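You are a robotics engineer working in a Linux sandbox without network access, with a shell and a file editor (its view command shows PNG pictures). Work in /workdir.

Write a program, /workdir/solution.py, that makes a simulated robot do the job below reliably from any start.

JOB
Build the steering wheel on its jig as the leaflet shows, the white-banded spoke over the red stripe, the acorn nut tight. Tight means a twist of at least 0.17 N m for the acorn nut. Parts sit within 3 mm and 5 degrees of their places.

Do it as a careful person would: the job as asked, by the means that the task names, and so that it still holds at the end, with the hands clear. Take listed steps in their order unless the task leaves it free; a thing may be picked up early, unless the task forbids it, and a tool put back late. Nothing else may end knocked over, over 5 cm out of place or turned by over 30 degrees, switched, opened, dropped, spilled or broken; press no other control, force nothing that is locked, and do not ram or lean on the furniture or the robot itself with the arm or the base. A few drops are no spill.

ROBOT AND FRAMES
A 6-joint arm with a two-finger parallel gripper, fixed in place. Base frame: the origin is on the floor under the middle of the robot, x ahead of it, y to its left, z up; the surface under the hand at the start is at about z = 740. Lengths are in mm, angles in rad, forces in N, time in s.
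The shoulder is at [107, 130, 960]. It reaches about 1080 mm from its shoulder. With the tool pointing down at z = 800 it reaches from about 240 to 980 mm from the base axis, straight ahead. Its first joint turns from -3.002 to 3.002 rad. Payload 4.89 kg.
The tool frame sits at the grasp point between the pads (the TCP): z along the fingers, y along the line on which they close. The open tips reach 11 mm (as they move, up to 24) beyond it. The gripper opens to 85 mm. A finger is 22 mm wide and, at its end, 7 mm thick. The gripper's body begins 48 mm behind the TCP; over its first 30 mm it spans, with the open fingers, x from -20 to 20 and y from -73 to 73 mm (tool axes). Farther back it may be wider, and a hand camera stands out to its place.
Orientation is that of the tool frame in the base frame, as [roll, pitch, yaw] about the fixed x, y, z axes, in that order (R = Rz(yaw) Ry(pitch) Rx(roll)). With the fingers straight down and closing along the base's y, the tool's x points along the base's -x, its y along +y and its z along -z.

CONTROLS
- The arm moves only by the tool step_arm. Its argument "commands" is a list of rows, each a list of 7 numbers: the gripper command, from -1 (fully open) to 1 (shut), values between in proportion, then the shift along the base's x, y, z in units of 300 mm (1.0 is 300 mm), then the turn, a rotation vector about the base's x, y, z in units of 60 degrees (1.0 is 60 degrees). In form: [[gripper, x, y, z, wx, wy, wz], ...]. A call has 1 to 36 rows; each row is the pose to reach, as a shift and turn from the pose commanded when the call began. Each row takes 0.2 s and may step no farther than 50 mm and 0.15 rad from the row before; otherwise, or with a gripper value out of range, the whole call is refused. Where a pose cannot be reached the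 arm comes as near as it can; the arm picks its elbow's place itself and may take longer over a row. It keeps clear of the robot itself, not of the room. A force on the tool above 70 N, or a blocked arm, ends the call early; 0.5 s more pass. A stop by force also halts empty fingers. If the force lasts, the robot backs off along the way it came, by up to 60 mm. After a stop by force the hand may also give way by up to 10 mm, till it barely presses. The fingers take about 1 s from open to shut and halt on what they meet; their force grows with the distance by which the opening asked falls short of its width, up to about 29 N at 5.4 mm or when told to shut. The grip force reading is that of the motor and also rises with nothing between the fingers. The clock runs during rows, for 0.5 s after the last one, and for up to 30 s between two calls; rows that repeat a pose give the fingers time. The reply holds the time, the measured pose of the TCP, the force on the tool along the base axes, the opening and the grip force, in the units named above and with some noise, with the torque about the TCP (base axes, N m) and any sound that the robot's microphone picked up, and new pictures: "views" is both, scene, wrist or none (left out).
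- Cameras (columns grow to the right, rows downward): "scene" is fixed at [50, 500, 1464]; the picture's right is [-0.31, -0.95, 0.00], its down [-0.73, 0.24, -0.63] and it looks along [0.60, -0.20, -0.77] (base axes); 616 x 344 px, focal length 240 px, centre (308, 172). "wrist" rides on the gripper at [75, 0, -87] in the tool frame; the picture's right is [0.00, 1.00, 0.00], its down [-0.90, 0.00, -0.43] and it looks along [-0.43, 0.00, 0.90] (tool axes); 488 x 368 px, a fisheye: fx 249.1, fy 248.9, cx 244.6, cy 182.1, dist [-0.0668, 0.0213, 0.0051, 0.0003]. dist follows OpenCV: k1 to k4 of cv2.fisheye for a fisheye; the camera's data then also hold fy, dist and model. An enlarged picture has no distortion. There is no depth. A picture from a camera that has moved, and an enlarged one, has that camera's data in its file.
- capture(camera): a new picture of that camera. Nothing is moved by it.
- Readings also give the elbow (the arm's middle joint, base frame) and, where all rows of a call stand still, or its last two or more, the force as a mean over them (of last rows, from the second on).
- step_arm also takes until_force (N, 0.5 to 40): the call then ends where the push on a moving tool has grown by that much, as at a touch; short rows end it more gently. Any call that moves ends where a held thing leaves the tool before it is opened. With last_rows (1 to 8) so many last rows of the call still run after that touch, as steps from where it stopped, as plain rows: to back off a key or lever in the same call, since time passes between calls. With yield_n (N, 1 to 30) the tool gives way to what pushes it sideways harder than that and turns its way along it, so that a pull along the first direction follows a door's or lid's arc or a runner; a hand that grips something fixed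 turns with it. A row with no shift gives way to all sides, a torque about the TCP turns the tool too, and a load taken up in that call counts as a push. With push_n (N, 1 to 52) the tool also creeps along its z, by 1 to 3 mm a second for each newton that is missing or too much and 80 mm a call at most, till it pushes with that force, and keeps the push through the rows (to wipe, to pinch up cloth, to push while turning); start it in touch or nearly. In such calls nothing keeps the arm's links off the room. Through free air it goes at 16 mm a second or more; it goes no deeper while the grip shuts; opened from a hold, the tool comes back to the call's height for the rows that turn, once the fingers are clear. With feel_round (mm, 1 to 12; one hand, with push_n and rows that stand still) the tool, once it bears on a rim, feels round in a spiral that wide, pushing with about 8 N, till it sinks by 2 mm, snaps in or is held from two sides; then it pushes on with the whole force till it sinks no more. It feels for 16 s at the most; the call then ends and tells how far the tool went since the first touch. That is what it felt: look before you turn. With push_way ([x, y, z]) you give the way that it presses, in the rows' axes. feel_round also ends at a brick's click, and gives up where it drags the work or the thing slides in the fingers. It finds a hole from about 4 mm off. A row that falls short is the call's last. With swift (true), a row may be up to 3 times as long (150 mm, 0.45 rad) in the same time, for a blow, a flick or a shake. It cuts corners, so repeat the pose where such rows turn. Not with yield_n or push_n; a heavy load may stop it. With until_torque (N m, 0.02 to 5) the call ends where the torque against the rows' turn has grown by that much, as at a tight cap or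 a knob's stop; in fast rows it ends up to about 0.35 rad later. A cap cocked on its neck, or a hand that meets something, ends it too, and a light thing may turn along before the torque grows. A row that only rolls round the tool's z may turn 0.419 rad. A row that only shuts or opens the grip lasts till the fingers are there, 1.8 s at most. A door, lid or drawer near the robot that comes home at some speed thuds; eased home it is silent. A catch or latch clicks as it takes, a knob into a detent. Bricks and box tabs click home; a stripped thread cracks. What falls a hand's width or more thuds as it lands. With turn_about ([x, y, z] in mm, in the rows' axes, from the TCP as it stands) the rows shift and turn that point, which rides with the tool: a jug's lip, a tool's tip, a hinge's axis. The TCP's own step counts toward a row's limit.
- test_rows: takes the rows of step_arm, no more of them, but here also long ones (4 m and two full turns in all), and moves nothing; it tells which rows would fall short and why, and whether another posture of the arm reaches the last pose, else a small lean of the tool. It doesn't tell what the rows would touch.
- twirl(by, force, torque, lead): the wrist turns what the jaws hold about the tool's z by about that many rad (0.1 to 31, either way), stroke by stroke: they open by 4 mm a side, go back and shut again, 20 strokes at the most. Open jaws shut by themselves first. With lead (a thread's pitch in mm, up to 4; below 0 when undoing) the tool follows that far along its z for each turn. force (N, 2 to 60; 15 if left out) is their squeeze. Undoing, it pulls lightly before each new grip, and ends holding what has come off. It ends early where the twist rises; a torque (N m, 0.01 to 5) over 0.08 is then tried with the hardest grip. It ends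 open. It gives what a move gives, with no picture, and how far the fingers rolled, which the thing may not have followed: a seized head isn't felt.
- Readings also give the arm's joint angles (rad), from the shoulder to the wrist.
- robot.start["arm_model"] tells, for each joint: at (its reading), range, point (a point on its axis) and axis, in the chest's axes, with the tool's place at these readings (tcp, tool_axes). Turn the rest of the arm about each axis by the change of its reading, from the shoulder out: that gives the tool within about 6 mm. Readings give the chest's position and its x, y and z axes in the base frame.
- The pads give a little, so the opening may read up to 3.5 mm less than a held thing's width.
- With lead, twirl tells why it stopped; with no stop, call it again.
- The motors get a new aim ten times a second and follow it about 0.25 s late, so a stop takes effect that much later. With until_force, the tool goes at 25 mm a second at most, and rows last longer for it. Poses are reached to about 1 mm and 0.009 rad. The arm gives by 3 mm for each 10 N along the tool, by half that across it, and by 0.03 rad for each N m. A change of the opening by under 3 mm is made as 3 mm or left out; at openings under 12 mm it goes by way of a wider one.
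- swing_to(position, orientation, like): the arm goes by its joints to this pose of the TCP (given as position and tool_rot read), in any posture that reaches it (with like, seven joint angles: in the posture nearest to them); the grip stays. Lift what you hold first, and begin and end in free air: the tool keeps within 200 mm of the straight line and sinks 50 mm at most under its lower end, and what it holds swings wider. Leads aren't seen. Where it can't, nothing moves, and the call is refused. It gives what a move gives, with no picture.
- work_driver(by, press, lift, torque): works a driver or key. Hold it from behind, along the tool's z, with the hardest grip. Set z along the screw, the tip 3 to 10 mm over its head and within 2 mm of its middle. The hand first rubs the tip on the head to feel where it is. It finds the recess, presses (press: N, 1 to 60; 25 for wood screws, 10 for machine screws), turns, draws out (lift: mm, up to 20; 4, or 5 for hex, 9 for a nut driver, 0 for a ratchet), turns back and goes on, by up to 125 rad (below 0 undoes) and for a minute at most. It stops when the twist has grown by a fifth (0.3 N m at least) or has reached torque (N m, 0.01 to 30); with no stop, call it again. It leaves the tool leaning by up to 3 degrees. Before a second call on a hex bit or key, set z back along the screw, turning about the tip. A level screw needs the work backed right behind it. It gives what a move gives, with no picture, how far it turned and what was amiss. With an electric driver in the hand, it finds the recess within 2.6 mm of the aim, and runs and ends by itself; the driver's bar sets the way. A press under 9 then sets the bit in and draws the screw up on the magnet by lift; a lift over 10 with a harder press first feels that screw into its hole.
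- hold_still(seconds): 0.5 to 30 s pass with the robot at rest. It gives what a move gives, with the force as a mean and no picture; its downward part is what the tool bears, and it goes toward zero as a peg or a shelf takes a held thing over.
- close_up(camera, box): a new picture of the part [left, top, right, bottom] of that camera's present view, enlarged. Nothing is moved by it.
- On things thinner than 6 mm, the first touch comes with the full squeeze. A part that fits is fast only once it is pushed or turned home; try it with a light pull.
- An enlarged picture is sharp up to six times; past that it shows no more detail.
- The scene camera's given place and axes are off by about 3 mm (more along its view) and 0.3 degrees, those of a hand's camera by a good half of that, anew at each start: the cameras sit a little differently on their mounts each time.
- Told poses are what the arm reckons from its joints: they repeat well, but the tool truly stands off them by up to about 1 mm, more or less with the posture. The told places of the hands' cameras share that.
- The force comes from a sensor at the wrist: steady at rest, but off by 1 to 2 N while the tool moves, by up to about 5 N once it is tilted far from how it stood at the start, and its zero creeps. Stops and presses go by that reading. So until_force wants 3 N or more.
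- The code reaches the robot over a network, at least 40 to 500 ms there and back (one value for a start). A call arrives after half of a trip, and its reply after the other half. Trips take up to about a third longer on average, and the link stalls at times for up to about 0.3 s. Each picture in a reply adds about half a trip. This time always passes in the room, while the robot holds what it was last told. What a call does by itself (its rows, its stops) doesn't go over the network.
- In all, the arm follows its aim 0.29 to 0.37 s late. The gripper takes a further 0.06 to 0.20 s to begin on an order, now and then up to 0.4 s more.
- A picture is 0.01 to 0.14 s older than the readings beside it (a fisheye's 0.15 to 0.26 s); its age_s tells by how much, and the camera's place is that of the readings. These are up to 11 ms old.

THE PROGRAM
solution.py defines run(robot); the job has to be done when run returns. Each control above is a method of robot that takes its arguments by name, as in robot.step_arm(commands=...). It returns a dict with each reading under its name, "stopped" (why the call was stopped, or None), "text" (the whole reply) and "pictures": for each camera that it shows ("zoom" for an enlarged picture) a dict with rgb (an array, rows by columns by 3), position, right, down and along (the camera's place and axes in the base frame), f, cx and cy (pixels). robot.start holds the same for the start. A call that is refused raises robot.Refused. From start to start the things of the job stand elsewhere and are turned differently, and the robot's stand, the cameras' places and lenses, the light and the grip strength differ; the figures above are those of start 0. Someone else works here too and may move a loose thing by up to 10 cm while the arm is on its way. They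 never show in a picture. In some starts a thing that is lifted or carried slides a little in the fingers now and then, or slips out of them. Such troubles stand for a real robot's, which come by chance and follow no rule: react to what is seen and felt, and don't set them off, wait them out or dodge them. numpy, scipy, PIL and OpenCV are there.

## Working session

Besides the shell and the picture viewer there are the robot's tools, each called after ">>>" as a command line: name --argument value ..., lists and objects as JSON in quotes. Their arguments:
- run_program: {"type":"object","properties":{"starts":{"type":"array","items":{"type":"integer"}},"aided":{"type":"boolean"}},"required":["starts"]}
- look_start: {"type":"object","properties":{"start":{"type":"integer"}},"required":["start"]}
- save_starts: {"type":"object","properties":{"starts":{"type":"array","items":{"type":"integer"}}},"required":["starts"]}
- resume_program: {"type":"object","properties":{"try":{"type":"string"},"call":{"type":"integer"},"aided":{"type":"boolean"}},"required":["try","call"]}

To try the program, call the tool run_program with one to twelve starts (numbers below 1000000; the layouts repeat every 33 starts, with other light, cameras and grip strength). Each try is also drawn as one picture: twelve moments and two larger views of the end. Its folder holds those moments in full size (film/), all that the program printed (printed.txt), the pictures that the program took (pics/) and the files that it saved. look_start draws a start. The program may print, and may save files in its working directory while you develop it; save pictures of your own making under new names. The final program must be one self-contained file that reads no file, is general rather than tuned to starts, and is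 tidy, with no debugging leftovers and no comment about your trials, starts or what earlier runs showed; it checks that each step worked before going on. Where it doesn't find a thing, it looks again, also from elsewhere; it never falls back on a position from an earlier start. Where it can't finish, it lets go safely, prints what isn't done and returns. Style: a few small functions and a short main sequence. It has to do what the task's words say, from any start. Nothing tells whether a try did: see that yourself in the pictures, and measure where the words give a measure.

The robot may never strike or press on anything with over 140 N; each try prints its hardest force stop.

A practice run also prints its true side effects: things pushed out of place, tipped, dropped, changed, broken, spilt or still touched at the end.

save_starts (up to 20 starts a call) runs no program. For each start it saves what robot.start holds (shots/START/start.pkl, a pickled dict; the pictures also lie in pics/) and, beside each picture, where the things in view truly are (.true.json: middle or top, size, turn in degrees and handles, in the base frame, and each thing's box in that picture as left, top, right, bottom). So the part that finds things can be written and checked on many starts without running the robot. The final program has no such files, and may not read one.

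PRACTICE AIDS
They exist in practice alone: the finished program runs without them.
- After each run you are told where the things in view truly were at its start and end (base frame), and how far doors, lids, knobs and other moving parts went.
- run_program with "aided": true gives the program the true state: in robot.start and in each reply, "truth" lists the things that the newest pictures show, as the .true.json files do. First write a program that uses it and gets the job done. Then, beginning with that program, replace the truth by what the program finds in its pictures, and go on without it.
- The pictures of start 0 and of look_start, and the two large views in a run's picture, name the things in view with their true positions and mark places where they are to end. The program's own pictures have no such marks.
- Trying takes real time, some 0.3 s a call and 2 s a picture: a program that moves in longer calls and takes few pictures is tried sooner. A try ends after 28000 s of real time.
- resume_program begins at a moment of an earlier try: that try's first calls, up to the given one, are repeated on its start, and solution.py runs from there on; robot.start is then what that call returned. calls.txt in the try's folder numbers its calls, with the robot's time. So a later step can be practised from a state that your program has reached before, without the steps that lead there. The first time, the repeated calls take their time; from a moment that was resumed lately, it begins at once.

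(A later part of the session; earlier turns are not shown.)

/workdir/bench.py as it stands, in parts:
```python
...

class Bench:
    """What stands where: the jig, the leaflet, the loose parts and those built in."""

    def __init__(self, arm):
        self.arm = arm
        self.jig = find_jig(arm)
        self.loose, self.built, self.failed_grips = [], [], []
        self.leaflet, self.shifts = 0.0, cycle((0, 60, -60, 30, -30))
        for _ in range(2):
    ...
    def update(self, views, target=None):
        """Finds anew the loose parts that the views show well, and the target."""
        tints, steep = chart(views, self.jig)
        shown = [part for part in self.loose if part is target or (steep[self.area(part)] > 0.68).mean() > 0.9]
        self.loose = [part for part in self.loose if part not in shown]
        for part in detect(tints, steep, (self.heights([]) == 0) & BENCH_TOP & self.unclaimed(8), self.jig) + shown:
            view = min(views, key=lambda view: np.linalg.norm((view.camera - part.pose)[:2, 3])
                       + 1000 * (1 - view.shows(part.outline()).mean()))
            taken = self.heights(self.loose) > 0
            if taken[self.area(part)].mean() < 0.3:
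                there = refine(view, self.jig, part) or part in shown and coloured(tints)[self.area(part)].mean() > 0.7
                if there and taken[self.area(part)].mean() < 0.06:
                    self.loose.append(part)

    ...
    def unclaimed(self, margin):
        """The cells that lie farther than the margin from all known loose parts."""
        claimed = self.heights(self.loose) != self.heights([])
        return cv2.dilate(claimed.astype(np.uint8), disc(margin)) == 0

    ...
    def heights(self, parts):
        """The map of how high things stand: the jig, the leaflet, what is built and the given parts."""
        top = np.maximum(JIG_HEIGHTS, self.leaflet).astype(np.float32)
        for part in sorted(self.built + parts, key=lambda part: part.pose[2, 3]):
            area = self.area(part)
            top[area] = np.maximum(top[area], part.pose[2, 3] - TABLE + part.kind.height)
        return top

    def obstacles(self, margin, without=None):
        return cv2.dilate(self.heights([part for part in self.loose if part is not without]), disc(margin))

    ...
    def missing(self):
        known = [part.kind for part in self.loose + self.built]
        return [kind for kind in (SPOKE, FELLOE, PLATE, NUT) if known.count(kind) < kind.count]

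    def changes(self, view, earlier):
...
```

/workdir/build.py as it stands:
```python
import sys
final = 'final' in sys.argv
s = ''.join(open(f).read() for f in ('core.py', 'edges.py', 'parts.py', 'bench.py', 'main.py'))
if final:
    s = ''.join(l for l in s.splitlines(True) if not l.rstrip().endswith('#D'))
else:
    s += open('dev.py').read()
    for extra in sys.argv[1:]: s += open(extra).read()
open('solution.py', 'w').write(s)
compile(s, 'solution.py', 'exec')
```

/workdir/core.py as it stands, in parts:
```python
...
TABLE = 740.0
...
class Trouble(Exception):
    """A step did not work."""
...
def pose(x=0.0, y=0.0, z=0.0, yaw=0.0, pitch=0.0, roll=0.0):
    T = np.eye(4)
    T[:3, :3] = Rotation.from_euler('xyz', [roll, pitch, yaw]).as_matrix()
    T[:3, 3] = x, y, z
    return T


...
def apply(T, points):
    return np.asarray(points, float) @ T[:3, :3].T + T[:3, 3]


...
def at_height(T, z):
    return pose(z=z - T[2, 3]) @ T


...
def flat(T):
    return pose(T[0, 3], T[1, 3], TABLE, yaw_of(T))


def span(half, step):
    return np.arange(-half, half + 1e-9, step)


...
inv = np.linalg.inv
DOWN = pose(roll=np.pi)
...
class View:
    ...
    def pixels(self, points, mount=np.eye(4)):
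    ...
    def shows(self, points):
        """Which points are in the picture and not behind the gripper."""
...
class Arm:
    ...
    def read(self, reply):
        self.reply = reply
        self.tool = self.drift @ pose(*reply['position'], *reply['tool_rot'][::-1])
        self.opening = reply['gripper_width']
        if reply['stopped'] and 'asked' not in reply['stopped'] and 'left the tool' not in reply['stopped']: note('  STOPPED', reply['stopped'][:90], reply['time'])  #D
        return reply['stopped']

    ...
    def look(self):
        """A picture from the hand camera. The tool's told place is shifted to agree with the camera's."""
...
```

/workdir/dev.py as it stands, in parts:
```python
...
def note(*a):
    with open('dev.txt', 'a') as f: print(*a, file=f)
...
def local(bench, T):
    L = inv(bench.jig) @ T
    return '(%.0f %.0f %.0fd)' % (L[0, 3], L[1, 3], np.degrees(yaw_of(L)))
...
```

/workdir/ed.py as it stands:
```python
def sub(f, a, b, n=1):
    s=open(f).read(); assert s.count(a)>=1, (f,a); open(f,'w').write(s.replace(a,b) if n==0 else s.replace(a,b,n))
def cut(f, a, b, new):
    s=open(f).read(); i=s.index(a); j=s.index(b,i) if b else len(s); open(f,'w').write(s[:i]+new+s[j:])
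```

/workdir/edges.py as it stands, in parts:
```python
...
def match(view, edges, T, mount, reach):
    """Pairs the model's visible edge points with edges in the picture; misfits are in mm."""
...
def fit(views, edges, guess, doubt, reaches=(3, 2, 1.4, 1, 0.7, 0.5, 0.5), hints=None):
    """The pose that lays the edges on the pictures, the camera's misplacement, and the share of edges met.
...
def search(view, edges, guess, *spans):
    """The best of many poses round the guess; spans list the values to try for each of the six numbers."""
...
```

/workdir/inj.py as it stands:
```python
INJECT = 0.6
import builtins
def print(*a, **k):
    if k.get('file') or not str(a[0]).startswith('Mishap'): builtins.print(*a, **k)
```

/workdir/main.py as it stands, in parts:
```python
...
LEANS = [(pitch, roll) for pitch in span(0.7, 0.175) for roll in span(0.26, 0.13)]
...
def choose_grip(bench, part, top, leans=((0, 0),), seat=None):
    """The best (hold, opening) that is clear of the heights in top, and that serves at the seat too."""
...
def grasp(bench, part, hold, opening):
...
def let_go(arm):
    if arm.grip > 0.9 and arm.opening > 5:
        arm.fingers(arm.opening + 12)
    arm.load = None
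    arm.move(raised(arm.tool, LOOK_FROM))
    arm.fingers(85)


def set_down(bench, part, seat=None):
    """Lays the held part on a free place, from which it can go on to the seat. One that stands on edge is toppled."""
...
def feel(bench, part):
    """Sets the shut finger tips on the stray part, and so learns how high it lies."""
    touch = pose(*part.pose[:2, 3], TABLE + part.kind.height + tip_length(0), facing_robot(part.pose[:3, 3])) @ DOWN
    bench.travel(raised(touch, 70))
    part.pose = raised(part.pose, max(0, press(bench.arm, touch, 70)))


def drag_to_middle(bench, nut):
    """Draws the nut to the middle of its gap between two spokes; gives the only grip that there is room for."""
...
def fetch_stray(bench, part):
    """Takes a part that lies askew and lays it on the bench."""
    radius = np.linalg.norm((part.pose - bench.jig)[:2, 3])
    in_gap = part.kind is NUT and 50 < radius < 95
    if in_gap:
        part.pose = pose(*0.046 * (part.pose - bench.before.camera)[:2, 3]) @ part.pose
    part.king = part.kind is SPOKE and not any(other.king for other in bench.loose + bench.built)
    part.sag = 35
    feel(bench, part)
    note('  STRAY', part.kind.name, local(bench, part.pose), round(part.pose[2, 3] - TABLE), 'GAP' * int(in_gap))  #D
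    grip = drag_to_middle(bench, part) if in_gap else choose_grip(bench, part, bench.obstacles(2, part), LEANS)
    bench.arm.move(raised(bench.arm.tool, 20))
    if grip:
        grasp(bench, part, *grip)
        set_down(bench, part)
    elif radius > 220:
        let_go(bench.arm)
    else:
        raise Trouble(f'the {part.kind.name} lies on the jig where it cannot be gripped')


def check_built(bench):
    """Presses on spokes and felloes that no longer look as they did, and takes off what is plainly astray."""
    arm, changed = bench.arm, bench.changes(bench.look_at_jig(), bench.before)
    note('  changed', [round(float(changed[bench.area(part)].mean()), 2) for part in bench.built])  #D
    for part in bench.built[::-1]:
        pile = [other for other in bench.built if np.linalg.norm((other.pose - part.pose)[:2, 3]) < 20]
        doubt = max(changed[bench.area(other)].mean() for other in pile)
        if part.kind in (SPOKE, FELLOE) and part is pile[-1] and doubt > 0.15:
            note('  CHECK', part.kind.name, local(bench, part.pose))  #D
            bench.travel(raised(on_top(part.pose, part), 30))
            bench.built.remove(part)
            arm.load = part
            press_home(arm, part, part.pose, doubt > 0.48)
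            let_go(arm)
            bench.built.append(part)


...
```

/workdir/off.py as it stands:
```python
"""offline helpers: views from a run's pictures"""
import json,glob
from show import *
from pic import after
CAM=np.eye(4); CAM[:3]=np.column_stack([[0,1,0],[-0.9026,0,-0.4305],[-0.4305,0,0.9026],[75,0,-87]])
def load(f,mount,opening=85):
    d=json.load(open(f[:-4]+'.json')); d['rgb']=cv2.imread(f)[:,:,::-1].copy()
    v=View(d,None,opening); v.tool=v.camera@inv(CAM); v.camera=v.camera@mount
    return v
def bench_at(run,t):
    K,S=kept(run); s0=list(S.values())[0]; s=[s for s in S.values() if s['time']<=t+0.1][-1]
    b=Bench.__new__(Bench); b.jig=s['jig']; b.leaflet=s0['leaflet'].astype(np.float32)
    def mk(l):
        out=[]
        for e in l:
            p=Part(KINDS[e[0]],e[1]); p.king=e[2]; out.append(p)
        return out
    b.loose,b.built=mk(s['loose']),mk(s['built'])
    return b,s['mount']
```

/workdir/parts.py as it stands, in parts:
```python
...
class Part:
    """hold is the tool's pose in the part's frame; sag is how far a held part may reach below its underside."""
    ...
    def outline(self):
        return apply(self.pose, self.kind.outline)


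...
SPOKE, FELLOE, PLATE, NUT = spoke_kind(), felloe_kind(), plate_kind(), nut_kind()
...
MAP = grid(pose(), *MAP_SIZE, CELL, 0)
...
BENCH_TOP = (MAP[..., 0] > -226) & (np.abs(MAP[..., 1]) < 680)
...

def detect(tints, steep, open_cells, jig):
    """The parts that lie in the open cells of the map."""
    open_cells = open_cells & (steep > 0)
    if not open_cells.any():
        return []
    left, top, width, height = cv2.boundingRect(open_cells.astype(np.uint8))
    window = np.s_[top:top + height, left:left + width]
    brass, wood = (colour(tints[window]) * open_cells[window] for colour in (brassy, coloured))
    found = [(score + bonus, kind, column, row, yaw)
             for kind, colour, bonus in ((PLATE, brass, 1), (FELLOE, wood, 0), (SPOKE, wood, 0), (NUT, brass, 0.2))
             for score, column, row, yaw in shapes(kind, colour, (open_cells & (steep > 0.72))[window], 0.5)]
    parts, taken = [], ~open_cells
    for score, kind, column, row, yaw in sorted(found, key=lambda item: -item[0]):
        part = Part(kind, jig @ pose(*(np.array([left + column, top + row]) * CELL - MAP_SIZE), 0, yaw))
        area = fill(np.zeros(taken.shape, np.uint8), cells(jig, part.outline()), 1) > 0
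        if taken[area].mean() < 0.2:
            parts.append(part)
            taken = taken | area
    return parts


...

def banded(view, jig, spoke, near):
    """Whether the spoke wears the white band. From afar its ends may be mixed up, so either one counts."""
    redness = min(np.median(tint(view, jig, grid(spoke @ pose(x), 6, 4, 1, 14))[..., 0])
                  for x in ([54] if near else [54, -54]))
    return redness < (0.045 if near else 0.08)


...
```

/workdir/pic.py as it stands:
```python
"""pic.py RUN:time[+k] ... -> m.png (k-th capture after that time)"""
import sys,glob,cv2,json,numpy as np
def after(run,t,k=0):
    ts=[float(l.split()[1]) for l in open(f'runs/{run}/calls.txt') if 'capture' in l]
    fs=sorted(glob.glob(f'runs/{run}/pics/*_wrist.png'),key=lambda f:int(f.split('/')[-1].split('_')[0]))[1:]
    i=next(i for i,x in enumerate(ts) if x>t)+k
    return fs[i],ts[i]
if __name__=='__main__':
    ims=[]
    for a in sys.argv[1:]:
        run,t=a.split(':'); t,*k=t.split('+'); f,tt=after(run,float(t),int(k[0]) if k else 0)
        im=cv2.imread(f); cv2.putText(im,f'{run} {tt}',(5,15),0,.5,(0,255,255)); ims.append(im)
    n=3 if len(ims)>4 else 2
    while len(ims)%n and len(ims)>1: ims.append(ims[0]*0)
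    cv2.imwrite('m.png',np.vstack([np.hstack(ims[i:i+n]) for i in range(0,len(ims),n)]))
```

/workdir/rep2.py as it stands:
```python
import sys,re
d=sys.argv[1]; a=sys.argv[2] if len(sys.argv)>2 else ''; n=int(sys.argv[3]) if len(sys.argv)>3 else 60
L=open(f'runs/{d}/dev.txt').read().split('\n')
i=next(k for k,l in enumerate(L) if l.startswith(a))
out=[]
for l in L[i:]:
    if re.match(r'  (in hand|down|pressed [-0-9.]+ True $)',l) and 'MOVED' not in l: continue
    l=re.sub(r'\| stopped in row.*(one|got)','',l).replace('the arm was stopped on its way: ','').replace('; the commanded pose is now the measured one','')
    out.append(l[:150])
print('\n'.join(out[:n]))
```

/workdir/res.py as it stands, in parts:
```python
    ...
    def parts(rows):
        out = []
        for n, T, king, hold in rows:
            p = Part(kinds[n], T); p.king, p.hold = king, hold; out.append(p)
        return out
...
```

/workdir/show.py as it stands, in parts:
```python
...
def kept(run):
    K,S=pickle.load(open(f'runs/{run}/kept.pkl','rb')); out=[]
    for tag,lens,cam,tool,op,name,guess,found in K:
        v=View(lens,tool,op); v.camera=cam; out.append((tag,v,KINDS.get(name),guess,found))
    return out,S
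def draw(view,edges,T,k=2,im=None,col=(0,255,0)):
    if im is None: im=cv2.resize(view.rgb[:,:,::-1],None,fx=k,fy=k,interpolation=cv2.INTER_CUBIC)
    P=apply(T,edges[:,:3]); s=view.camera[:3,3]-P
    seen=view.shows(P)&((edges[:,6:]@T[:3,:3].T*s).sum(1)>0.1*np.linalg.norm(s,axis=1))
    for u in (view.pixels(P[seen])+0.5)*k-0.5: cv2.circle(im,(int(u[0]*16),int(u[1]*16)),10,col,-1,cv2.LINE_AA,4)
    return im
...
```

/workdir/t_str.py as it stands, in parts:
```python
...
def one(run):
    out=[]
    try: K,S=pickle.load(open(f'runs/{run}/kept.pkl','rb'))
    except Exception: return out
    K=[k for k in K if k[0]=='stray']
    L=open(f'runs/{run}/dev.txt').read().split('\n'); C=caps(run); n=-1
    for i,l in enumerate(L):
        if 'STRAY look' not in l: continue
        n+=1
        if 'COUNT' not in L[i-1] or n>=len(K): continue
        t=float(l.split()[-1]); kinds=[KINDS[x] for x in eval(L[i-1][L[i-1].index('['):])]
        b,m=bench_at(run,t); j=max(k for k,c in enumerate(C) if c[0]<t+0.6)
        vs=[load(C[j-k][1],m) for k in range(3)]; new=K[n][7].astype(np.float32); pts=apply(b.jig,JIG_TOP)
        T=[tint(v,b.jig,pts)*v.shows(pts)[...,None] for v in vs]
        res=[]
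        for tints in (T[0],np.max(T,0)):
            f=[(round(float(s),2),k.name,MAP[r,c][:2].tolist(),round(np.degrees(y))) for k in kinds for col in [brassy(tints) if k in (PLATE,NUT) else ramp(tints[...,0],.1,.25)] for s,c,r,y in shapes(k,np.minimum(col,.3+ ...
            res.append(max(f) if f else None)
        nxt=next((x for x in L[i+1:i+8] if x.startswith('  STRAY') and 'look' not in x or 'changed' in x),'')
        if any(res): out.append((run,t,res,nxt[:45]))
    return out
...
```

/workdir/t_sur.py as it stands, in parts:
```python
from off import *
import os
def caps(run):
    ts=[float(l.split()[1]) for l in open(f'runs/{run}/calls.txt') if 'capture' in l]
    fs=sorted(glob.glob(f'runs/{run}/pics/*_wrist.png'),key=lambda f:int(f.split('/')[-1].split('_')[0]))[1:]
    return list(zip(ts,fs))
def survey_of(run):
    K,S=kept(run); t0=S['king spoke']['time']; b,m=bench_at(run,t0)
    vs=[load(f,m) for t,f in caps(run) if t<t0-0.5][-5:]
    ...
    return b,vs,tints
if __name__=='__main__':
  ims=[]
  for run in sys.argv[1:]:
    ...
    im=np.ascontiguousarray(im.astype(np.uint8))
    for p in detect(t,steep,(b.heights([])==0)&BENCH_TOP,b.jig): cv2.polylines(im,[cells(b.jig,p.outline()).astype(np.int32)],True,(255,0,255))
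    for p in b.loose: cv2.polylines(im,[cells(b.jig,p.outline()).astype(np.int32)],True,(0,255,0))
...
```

View /workdir/m.png

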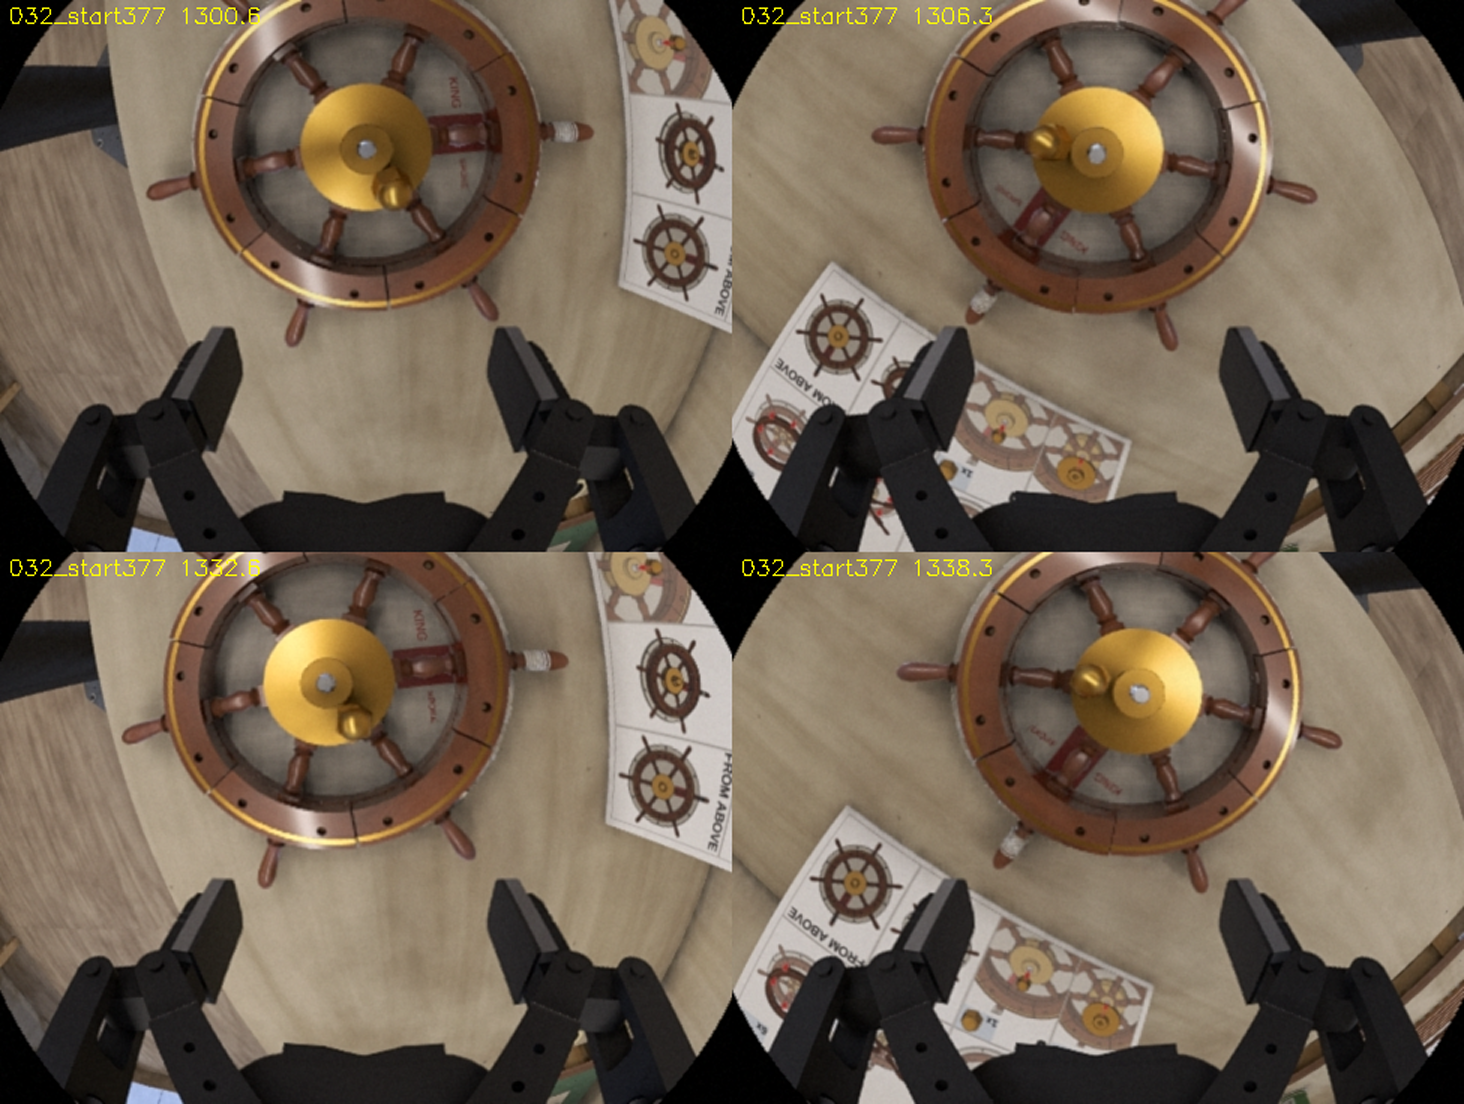

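```bash
cd /workdir && grep -c "felloe is not in" runs/032*/dev.txt; grep -c "not found" runs/032*/dev.txt; python rep2.py 032_start342 'felloe 1' 400 | grep -v "STRAY look \[\]\|pressed\|changed" | cut -c1-110 | grep -n -B12 -A50 -m1 "felloe is not in"
```

```text
runs/032_start342/dev.txt:12
runs/032_start348/dev.txt:0
runs/032_start364/dev.txt:0
runs/032_start367/dev.txt:0
runs/032_start370/dev.txt:0
runs/032_start373/dev.txt:3
runs/032_start377/dev.txt:1
runs/032_start380/dev.txt:0
runs/032_start342/dev.txt:0
runs/032_start348/dev.txt:0
runs/032_start364/dev.txt:0
runs/032_start367/dev.txt:0
runs/032_start370/dev.txt:0
runs/032_start373/dev.txt:0
runs/032_start377/dev.txt:0
runs/032_start380/dev.txt:5
24- approach felloe (-152 -198 -15d) insert [-0.  0. 25.] 50 seen 0.71 0.64 
25-  gripped 32.3 2.0 [0.9, -0.3, 0.2] 1295.1 
26-  WORKED in [-0.1  0.5 -2.2] [0.8, 3.2, 3.7] None
27-felloe 3 1333.2
28- approach felloe (1 -320 -83d) insert [ 0.  0. 25.] 50 seen 0.75 0.16 
29- approach felloe (1 -321 -83d) insert [ 0.  0. 25.] 50 seen 0.81 0.33 
30-  gripped 32.3 1.9 [0.0, 0.3, 0.5] 1347.6 
31-  TROUBLE INJ | None (-57 98 30d) 90 1357.0
32-  COUNT 13 ['felloe']
33-  STRAY look [(0.6, 'felloe', '(-40 24 -36d)')] 1376.1
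34-  STRAY felloe (-40 24 -36d) 39 
35-  gripped 0.0 15.3 [0.5, 0.7, 1.2] 1402.4 SHORT
36:  TROUBLE the felloe is not in the fingers | None (-40 24 -126d) 81 1402.4
37-  COUNT 13 ['felloe']
38-  STRAY look [(0.59, 'felloe', '(-40 22 -40d)')] 1424.2
39-  STRAY felloe (-40 22 -40d) 38 
40-  gripped 0.0 16.5 [0.5, -0.1, -0.3] 1451.8 SHORT
41-  TROUBLE the felloe is not in the fingers | None (-40 22 50d) 82 1451.8
42-  COUNT 13 ['felloe']
43-  STRAY look [(0.58, 'felloe', '(-40 22 -40d)')] 1470.4
44-  STRAY felloe (-40 22 -40d) 38 
45-  gripped 0.0 20.2 [0.5, -1.0, 0.9] 1496.7 SHORT
46-  TROUBLE the felloe is not in the fingers | None (-35 29 -130d) 84 1496.7
47-  COUNT 13 ['felloe']
48-  STRAY look [(0.57, 'felloe', '(-42 22 -36d)')] 1519.0
49-  STRAY felloe (-42 22 -36d) 39 
50-  gripped 0.0 17.7 [0.1, 0.0, 1.9] 1546.7 SHORT
51-  TROUBLE the felloe is not in the fingers | None (-46 16 54d) 83 1546.7
52-  COUNT 13 ['felloe']
53-  STRAY look [(0.57, 'felloe', '(-42 24 -36d)')] 1565.5
54-  STRAY felloe (-42 24 -36d) 38 
55-  gripped 0.0 17.2 [1.1, -0.2, 1.0] 1592.8 SHORT
56-  TROUBLE the felloe is not in the fingers | None (-40 27 54d) 82 1592.8
57-  COUNT 13 ['felloe']
58-  STRAY look [(0.59, 'felloe', '(-44 24 -36d)')] 1611.3
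59-  STRAY felloe (-44 24 -36d) 39 
60-  gripped 0.0 15.6 [-0.9, 0.0, 4.5] 1638.3 SHORT
61-  TROUBLE the felloe is not in the fingers | None (-46 21 -126d) 82 1638.3
62-  COUNT 13 ['felloe']
63-  STRAY look [(0.59, 'felloe', '(-44 26 -36d)')] 1660.4
64-  STRAY felloe (-44 26 -36d) 39 
65-  gripped 0.0 13.7 [0.5, 0.5, 2.9] 1687.6 SHORT
66-  TROUBLE the felloe is not in the fingers | None (-35 39 -118d) 80 1687.6
67-  COUNT 13 ['felloe']
68-  STRAY look [(0.54, 'felloe', '(-44 24 -28d)')] 1710.1
69-  STRAY felloe (-44 24 -28d) 38 
70-  gripped 0.0 14.1 [0.6, -0.5, 2.6] 1737.0 SHORT
71-  TROUBLE the felloe is not in the fingers | None (-52 10 -126d) 80 1737.0
72-  COUNT 13 ['felloe']
73-  STRAY look [(0.57, 'felloe', '(-42 24 -40d)')] 1759.0
74-  STRAY felloe (-42 24 -40d) 39 
75-  gripped 0.0 15.5 [0.5, -0.2, 0.7] 1786.1 SHORT
76-  TROUBLE the felloe is not in the fingers | None (-32 37 58d) 81 1786.1
77-  COUNT 13 ['felloe']
78-  STRAY look [(0.61, 'felloe', '(-44 24 -32d)')] 1804.7
79-  STRAY felloe (-44 24 -32d) 39 
80-  gripped 0.0 13.9 [0.1, -0.3, 2.2] 1832.1 SHORT
81-  TROUBLE the felloe is not in the fingers | None (-53 11 50d) 80 1832.1
82-  COUNT 13 ['felloe']
83-  STRAY look [(0.56, 'felloe', '(-44 28 -36d)')] 1850.8
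84-  STRAY felloe (-44 28 -36d) 38 
85-  gripped 0.0 18.1 [0.0, -1.0, -1.1] 1877.7 SHORT
86-  TROUBLE the felloe is not in the fingers | None (-47 30 -126d) 83 1877.7
```

```bash
cd /workdir && for r in 032_start373 032_start380; do python rep2.py $r 'felloe 1' 400 | grep -v "pressed\|changed" | cut -c1-110 | grep -n -B14 -A22 -m1 "not found"; echo; done
```

```text
43-  gripped 33.6 6.8 [-0.1, -1.0, 2.6] 1305.4 
44-  set down at (-60 -240 -103d) 
45- approach felloe (-60 -240 -103d) insert [ 0.  0. 25.] 50 seen - 
46- approach felloe (-61 -239 -103d) insert [ 0.  0. 25.] 50 seen 0.69 0.30 
47-  gripped 32.3 1.0 [-0.3, -0.1, 0.6] 1351.7 
48-  WORKED in [ 0.2  0.3 -2.2] [-0.2, 0.9, 3.9] None
49-felloe 5 1385.8
50- approach felloe (-53 -440 7d) insert [-0.  0. 25.] 50 seen 0.37 0.43 
51- approach felloe (-52 -439 7d) insert [-0.  0. 25.] 50 seen 0.61 0.52 
52-  gripped 32.3 1.6 [-0.2, 0.7, 0.6] 1401.2 
53-  WORKED in [-1.3 -1.2 -3.3] [-1.6, -2.7, 3.7] None
54-felloe 6 1443.3
55-  SURVEY
56-  SURVEY
57:  TROUBLE the felloe 6 was not found | None (-1 -415 90d) 290 1487.9
58-  COUNT 14 ['felloe']
59-  STRAY look [] 1509.8
60-  STRAY look [] 1509.8
61-  STRAY look [] 1509.8
62-  STRAY look [] 1533.5
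63-  STRAY hub plate (119 239 -0d) 0 
64-  gripped 36.0 5.5 [0.6, 0.1, 1.1] 1564.3 
65-  TROUBLE INJ | None (-0 300 165d) 85 1569.4
66-  COUNT 14 ['felloe']
67-  STRAY look [] 1589.8
68-  STRAY look [] 1589.8
69-  STRAY look [] 1589.8
70-  STRAY look [] 1614.6
71-  STRAY hub plate (36 281 0d) 0 
72-  gripped 36.0 5.5 [-1.1, 0.0, 0.5] 1645.6 
73-  set down at (-80 340 0d) 
74-  SURVEY
75-  SURVEY
76-  TROUBLE the felloe 6 was not found | None (-22 -441 90d) 290 1710.4
77-  COUNT 14 ['felloe']
78-  STRAY look [] 1732.5
79-  STRAY look [] 1732.5
```

```bash
cd /workdir && python rep2.py 032_start380 'felloe 6' 400 | grep -v "pressed\|changed\|look \[\]" | cut -c1-110 | tail -n +18 | head -50; python - <<'E'
from off import *
K,S=kept('032_start380')
for n in ('king spoke','felloe 1','felloe 4','felloe 5','felloe 6'):
    b,m=bench_at('032_start380',S[n]['time']); print(n,[(p.kind.name[:3],local(b,p.pose)) for p in b.loose if n!='king spoke' or p.kind is not SPOKE])
E
python pic.py 032_start342:1360 032_start342:1360+1 032_start342:1360+2 032_start380:1445+3 032_start380:1445+4 032_start380:1445+9
```

```text
  gripped 36.0 4.6 [-0.8, 0.1, 1.1] 1789.5 
  set down at (40 280 -0d) 
  SURVEY
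  SURVEY
  TROUBLE the felloe 6 was not found | None (-32 -454 90d) 290 1878.1
  COUNT 14 ['felloe']
  STRAY hub plate (39 279 0d) 0 
  gripped 36.0 6.0 [-2.2, -0.4, 1.9] 1956.5 
  set down at (-80 340 0d) 
  SURVEY
  SURVEY
  TROUBLE the felloe 6 was not found | None (-46 -458 90d) 290 2021.4
  COUNT 14 ['felloe']
  STRAY hub plate (-80 338 0d) 0 
  gripped 36.0 5.7 [-1.2, -1.4, 1.7] 2100.9 
  set down at (40 280 0d) 
  SURVEY
  SURVEY
  TROUBLE the felloe 6 was not found | None (-21 -442 90d) 290 2165.1
  COUNT 13 ['felloe']
  STRAY look [(0.59, 'felloe', '(50 -204 -8d)')] 2189.1
  STRAY felloe (50 -204 -8d) 14 
  gripped 17.9 1.4 [-0.9, -0.2, 1.0] 2219.2 
  set down at (140 -300 -8d) ON EDGE
 approach felloe (140 -300 -8d) insert [-0.  0. 25.] 50 seen - 
 approach felloe (149 -302 174d) set_down [ 0. -0. 25.] 50 seen 0.60 0.04 tipped
  gripped 32.3 1.7 [-0.4, -0.2, 1.0] 2252.6 
  set down at (20 -280 117d) 
 approach felloe (19 -280 116d) insert [ 0.  0. 25.] 50 seen 0.47 0.03 
 approach felloe (21 -280 116d) turn_over [-13.  55.  25.] 48 seen 0.61 0.03 tipped
 approach felloe (20 -281 117d) turn_over [-13.  55.  25.] 48 seen 0.65 0.03 tipped
  gripped 32.8 10.2 [1.8, 2.2, 0.4] 2308.3 
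  TURN over felloe (20 -281 117d)
 approach felloe (34 -270 162d) insert [-0.  0. 25.] 50 seen 0.50 0.47 
 approach felloe (34 -269 162d) insert [-0.  0. 25.] 50 seen 0.69 0.42 
  gripped 32.3 2.0 [-0.8, -0.5, 1.0] 2352.7 
  WORKED in [ 0.  -1.1 -6.6] [-0.9, -3.4, 0.8] None
  WORKED in [-0.3  0.3 -1.6] [-1.5, -3.1, 3.6] None
hub plate 2408.0
 approach hub plate (40 279 0d) insert [-0. -0. 28.] 54 seen 0.81 9.00 
 approach hub plate (40 280 0d) insert [-0. -0. 28.] 54 seen 0.76 9.00 
  gripped 36.0 5.6 [0.0, -0.6, 1.2] 2423.2 
  TROUBLE INJ | None (0 200 136d) 62 2429.5
  COUNT 14 []
 approach hub plate (16 234 -0d) insert [-0. -0. 28.] 54 seen 0.79 9.00 
 approach hub plate (17 235 -0d) insert [-0. -0. 28.] 54 seen 0.78 9.00 
  gripped 36.0 5.2 [-1.0, -0.2, 2.5] 2463.0 
  WORKED in [ -0.6   0.4 -13.5] [-0.8, 0.5, -1.3] None
  WORKED in [  0.    0.5 -13.3] [-2.2, 1.5, 0.2] None
  WORKED in [ -0.2   0.3 -13.4] [-0.4, 1.0, -1.2] None
king spoke [('hub', '(103 -196 0d)'), ('aco', '(77 -424 -2d)'), ('fel', '(-157 -227 -13d)'), ('fel', '(-4 -258 2d)'), ('fel', '(-166 -381 -167d)'), ('fel', '(-54 -441 7d)'), ('fel', '(254 -335 -157d)'), ('fel', '(-69 -265 -0d)')]
felloe 1 [('hub', '(98 -341 -0d)'), ('aco', '(76 -424 -1d)'), ('fel', '(-157 -228 -13d)'), ('fel', '(-165 -381 -167d)'), ('fel', '(-53 -440 7d)'), ('fel', '(254 -335 -157d)'), ('fel', '(-69 -264 0d)'), ('fel', '(-4 -256 2d)')]
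felloe 4 [('aco', '(77 -424 -2d)'), ('fel', '(-53 -440 7d)'), ('spo', '(44 -240 -94d)'), ('hub', '(117 239 0d)'), ('fel', '(256 -337 -157d)')]
felloe 5 [('aco', '(77 -424 -2d)'), ('fel', '(-53 -440 7d)'), ('spo', '(44 -240 -94d)'), ('hub', '(117 239 0d)')]
felloe 6 [('spo', '(44 -240 -94d)'), ('hub', '(117 239 0d)'), ('aco', '(78 -424 -1d)')]
```

View /workdir/m.png

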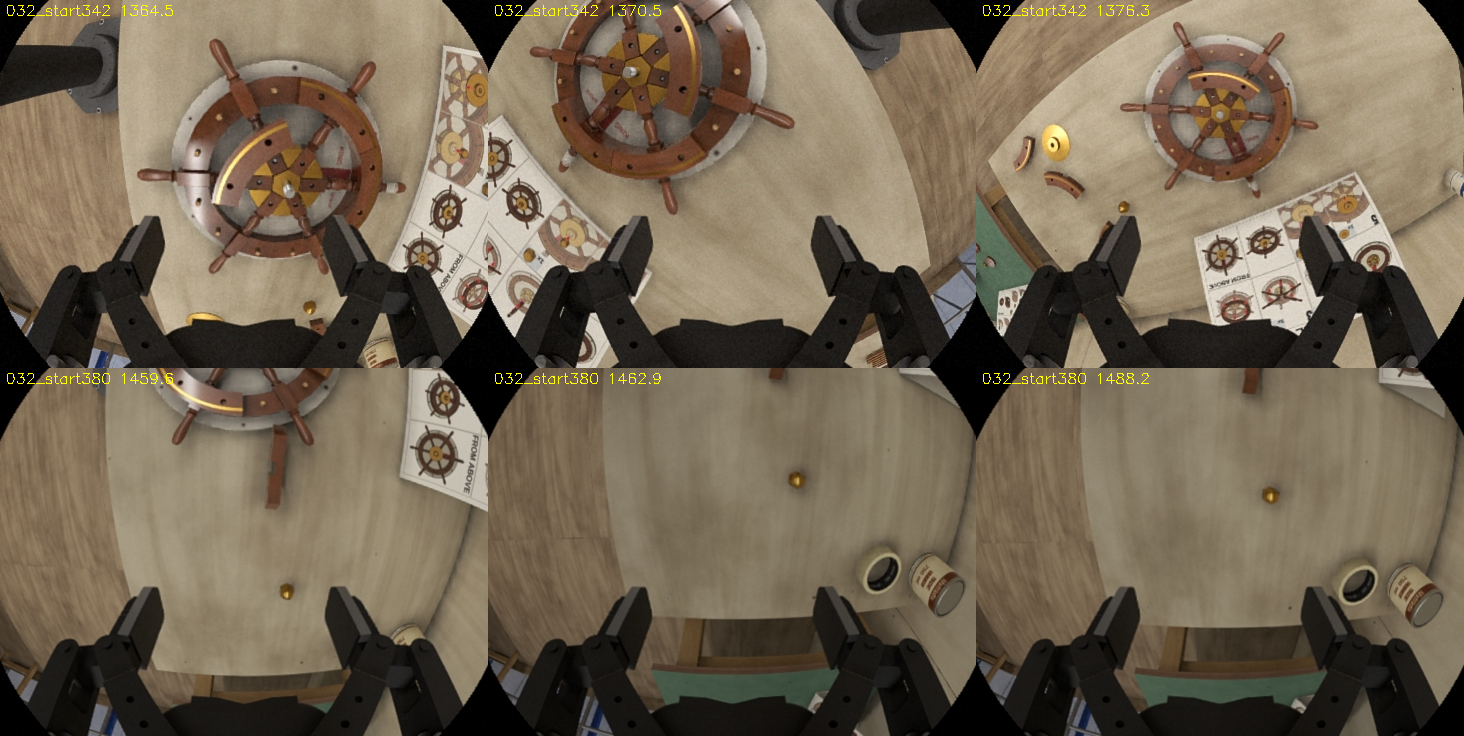

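```bash
cd /workdir && python - <<'E'
from ed import *
sub('parts.py','''def banded(''','''def sharpen(view, part):
    """Corrects a stray part's rough place and way round, if its edges can be made out."""
    edges = part.kind.plain
    tries = [search(view, edges, part.pose @ pose(yaw=turn), span(14, 2), span(14, 2), 0, 0, 0, span(0.16, 0.04))
             for turn in (0, np.pi)]
    fits = [fit([view], edges, T, [3, 3, 2, 0.05, 0.05, 0.1], (2, 1.4, 1, 0.7, 0.5)) for T in tries]
    T, _, share = max(fits, key=lambda result: result[2])
    part.seen = '%.2f %.2f' % (fits[0][2], fits[1][2])  #D
    if share > 0.5:
        part.pose = at_height(flat(T), part.pose[2, 3])


def banded(''')
E
python build.py inj.py; cat > t_sh.py <<'E'
from t_sur import *
import re
from multiprocessing import Pool
def one(run):
    out=[]
    if not os.path.exists(f'runs/{run}/kept.pkl'): return out
    L=open(f'runs/{run}/dev.txt').read().split('\n'); C=caps(run); last=None
    for i,l in enumerate(L):
        if 'COUNT' in l: j0=i
        m=re.match(r'  STRAY (spoke|felloe) \((-?\d+) (-?\d+) (-?\d+)d\) (\d+)',l)
        if not m: continue
        t=float(L[j0+1].split()[-1]); x,y,a,z=map(float,m.groups()[1:])
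        if last and np.hypot(x-last[0],y-last[1])<8: continue
        last=x,y
        b,mt=bench_at(run,t); j=max(k for k,c in enumerate(C) if c[0]<t+0.6)
        p=Part(KINDS[m[1]],b.jig@pose(x,y,z,np.radians(a))); g=p.pose.copy()
        v=min([load(C[j-k][1],mt) for k in (1,2)],key=lambda v:np.linalg.norm((v.camera-g)[:2,3])+1000*(1-v.shows(p.outline()).mean()))
        sharpen(v,p)
        im=draw(v,p.kind.plain,g,1.5,col=(255,0,255))
        if not np.allclose(g,p.pose): draw(v,p.kind.plain,p.pose,1.5,im)
        u=(v.pixels(g[:3,3])*1.5).astype(int).clip(0,[730,550]); im=cv2.copyMakeBorder(im,110,110,110,110,0)[u[1]:u[1]+220,u[0]:u[0]+220].copy()
        cv2.putText(im,p.seen+' '+L[i+1][2:14],(2,12),0,.45,(0,255,255)); out.append(im)
    return out
if __name__=='__main__':
    ims=sum(Pool(2).map(one,[d[5:] for d in sorted(glob.glob('runs/0*')) if int(d[5:8]) in (31,32)]),[])[:48]
    while len(ims)%8: ims.append(ims[0]*0)
    cv2.imwrite('m.png',np.vstack([np.hstack(ims[i:i+8]) for i in range(0,len(ims),8)]))
E
time python t_sh.py
```

```text
real	0m21.651s
user	0m33.787s
sys	0m4.646s
```

View /workdir/m.png

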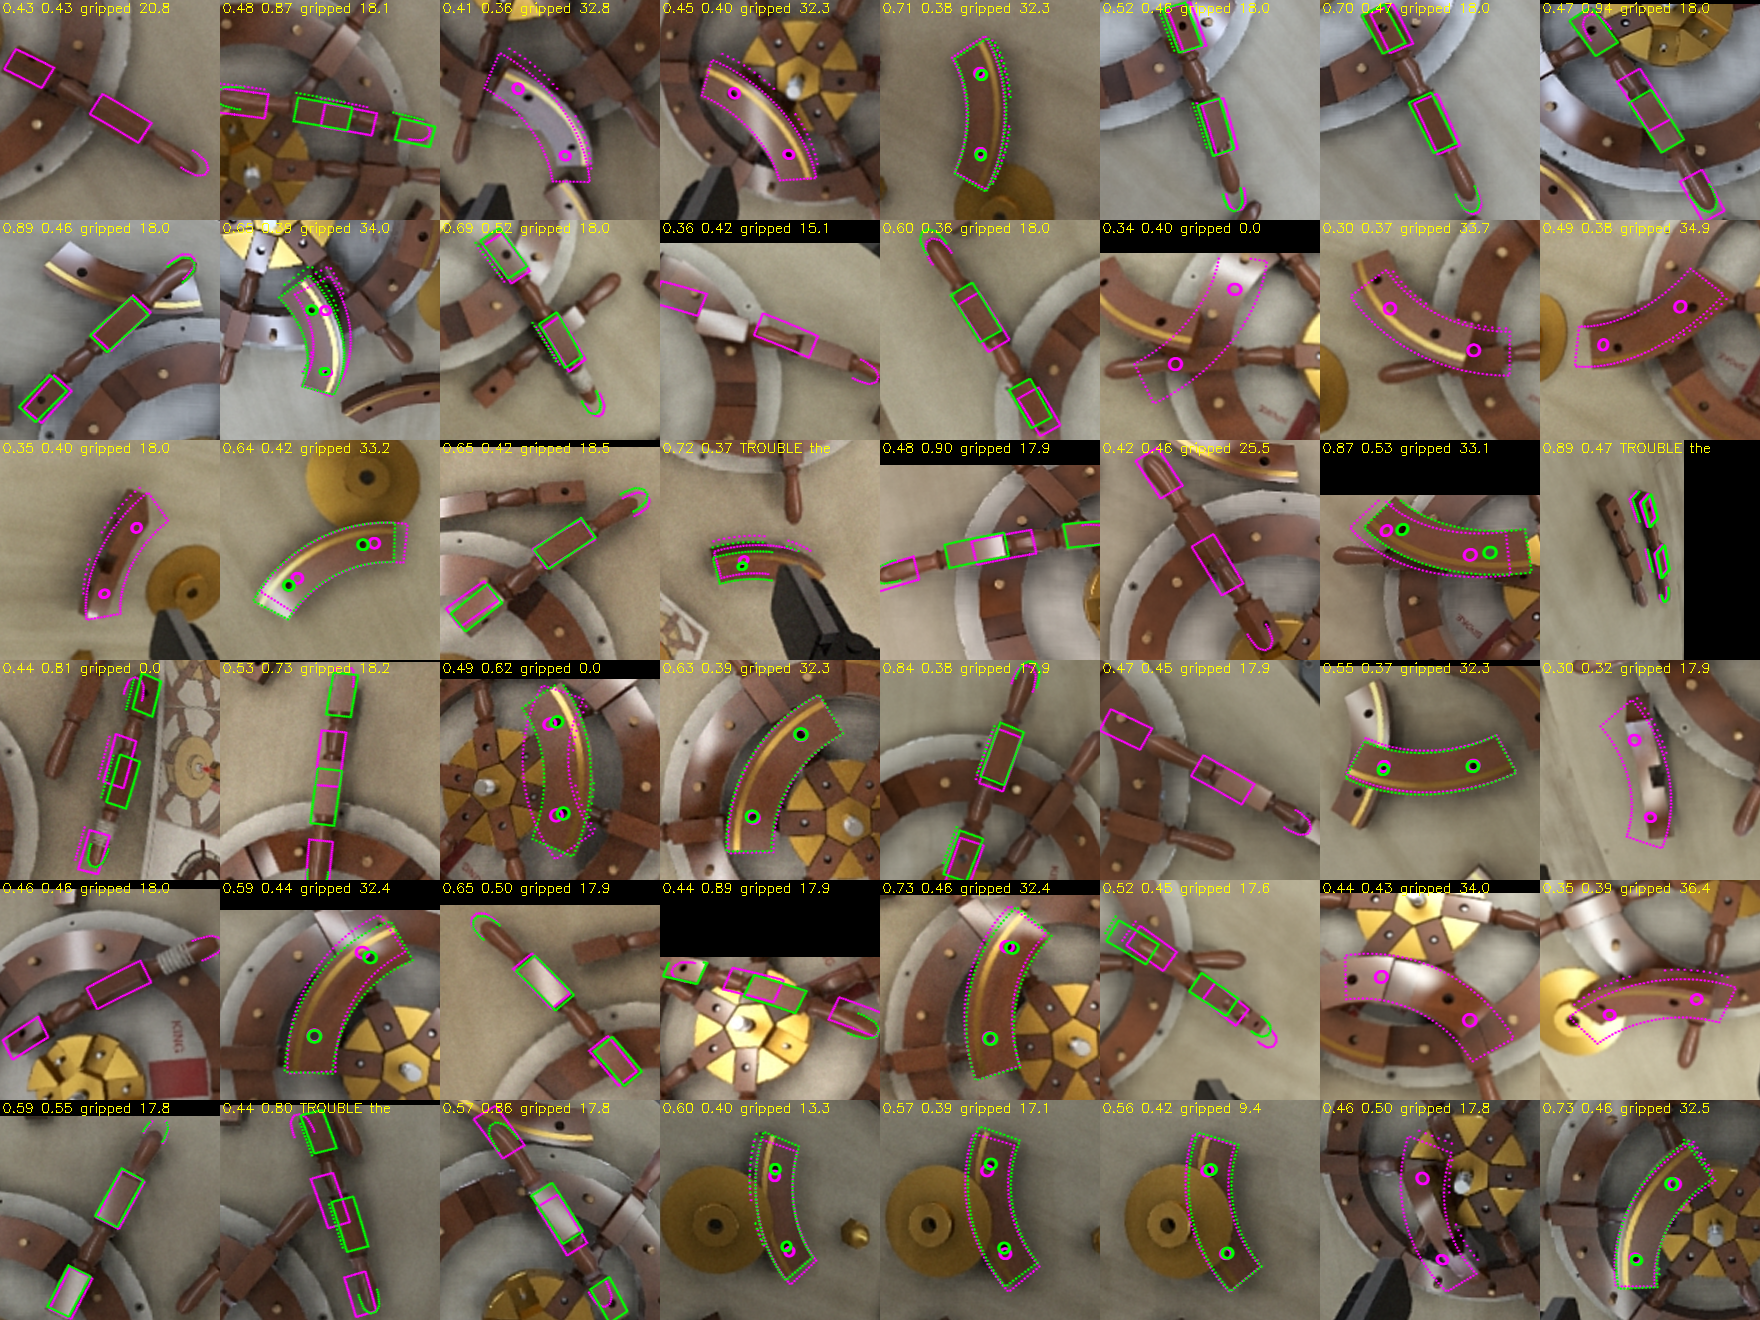

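```bash
cd /workdir && python - <<'E'
from ed import *
sub('parts.py','    if share > 0.5:\n        part.pose = at_height','    if share > 0.54:\n        part.pose = at_height')
sub('parts.py','''def detect(tints, steep, open_cells, jig):
    """The parts that lie in the open cells of the map."""''','''def detect(kinds, tints, steep, open_cells, jig):
    """The parts of these kinds that lie in the open cells of the map."""''')
sub('parts.py','''(NUT, brass, 0.2))
             for score''','''(NUT, brass, 0.2))
             if kind in kinds
             for score''')
sub('bench.py','''        for part in detect(tints, steep, (self.heights([]) == 0) & BENCH_TOP & self.unclaimed(8), self.jig) + shown:
''','''        open_cells = (self.heights([]) == 0) & BENCH_TOP & self.unclaimed(8)
        for part in detect(lacking(self.built), tints, steep, open_cells, self.jig) + shown:
''')
sub('bench.py','''        known = [part.kind for part in self.loose + self.built]
        return [kind for kind in (SPOKE, FELLOE, PLATE, NUT) if known.count(kind) < kind.count]
''','''        return lacking(self.loose + self.built)
''')
sub('bench.py','''class Bench:''','''def lacking(parts):
    """The kinds of which the wheel needs more than there are among the parts."""
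    return [kind for kind in (SPOKE, FELLOE, PLATE, NUT) if sum(part.kind is kind for part in parts) < kind.count]


class Bench:''')
sub('bench.py','''            top[area] = np.maximum(top[area], part.pose[2, 3] - TABLE + part.kind.height)
''','''            flange = part.kind is PLATE and np.linalg.norm(apply(inv(part.pose) @ self.jig, MAP[area])[:, :2], axis=1) > 19
            top[area] = np.maximum(top[area], part.pose[2, 3] - TABLE + np.where(flange, 4, part.kind.height))
''')
sub('bench.py','''            flange = part.kind is PLATE and np.linalg.norm(apply(inv(part.pose) @ self.jig, MAP[area])[:, :2], axis=1) > 19
            top[area] = np.maximum(top[area], part.pose[2, 3] - TABLE + np.where(flange, 4, part.kind.height))
''','''            radius = np.linalg.norm(apply(inv(part.pose) @ self.jig, MAP[area])[:, :2], axis=1)
            height = np.where(radius > 19, 4, 15) if part.kind is PLATE else part.kind.height
            top[area] = np.maximum(top[area], part.pose[2, 3] - TABLE + height)
''')
cut('main.py','''    """Takes a part that lies askew and lays it on the bench."""''','''

def check_built''','''    """Takes a part that lies askew and lays it on the bench."""
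    arm, (x, y, _) = bench.arm, (part.pose - bench.jig)[:3, 3]
    in_gap = part.kind is NUT and 50 < np.hypot(x, y) < 95
    if part.kind is NUT:
        parallax = 0.046 * in_gap * (part.pose - bench.before.camera)[:3, 3] * [1, 1, 0]
        part.pose = pose(*part.pose[:3, 3] + parallax, np.arctan2(y, x) - np.pi / 6)
    part.king = part.kind is SPOKE and not any(other.king for other in bench.loose + bench.built)
    part.sag = 35
    feel(bench, part)
    grip = in_gap and drag_to_middle(bench, part)
    let_go(arm)
    if part.kind in (SPOKE, FELLOE):
        sharpen(arm.look(), part)
    note('  STRAY', part.kind.name, local(bench, part.pose), round(part.pose[2, 3] - TABLE), 'GAP' * int(in_gap), getattr(part, 'seen', ''))  #D
    grip = grip or choose_grip(bench, part, bench.obstacles(2, part), LEANS)
    if grip:
        grasp(bench, part, *grip)
        set_down(bench, part)
    elif np.hypot(x, y) < 220:
        raise Trouble(f'the {part.kind.name} lies on the jig where it cannot be gripped')
''')
E
python build.py inj.py; sed -i 's/detect(t,steep/detect(lacking([]),t,steep/' t_sur.py; python t_sur.py 032_start380 032_start377 032_start373; python - <<'E'
from off import *
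import time
b,m=bench_at('032_start377',1300); b.failed_grips=[]
class A: tool=b.jig@pose(0,0,200)@DOWN
b.arm=A; b.loose=[]
t=time.time(); b.heights([]); print('heights s',time.time()-t)
for x,y,z in ((16,-26,40),(22,-18,33),(30,10,42),(-25,25,42),(0,-29,41),(-40,0,42)):
    P=b.jig@pose(x,y,z); d=(P-b.jig)[:3,3]; p=Part(NUT,pose(*P[:3,3],np.arctan2(d[1],d[0])-np.pi/6))
    g=choose_grip(b,p,b.obstacles(2,p),LEANS); print(x,y,z,g and (g[0][:3,3].round(1),g[0][:3,2].round(2),g[1],local(b,p.pose@g[0])))
E
```

```text
032_start380 14 []
032_start377 14 []
032_start373 14 []
heights s 0.00751805305480957
16 -26 40 (array([ 0. ,  0. , 30.9]), array([-0., -0., -1.]), np.int64(42), '(16 -26 -58d)')
22 -18 33 None
30 10 42 (array([ 0. ,  0. , 25.4]), array([-0., -0., -1.]), np.int64(42), '(30 10 18d)')
-25 25 42 (array([-0. , -0. , 25.4]), array([ 0.,  0., -1.]), np.int64(42), '(-25 25 -45d)')
0 -29 41 (array([-5.1,  0.6, 29.3]), array([ 0.21, -0.03, -0.98]), np.int64(42), '(3 -25 -90d)')
-40 0 42 (array([-0. , -0. , 25.4]), array([ 0.,  0., -1.]), np.int64(42), '(-40 -0 0d)')
```

```bash
cd /workdir; cat inj2.py; cat >> inj.py <<'E'
REPEAT = {'acorn nut': 2}
ZONE = {'acorn nut': (0, 110)}
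E
python build.py inj.py; awk 'length>120 && !/#D$/ {print FILENAME": "FNR": "$0}' core.py edges.py parts.py bench.py main.py
```

```text
REPEAT = {'hub plate': 6}
PATIENCE = 30
```

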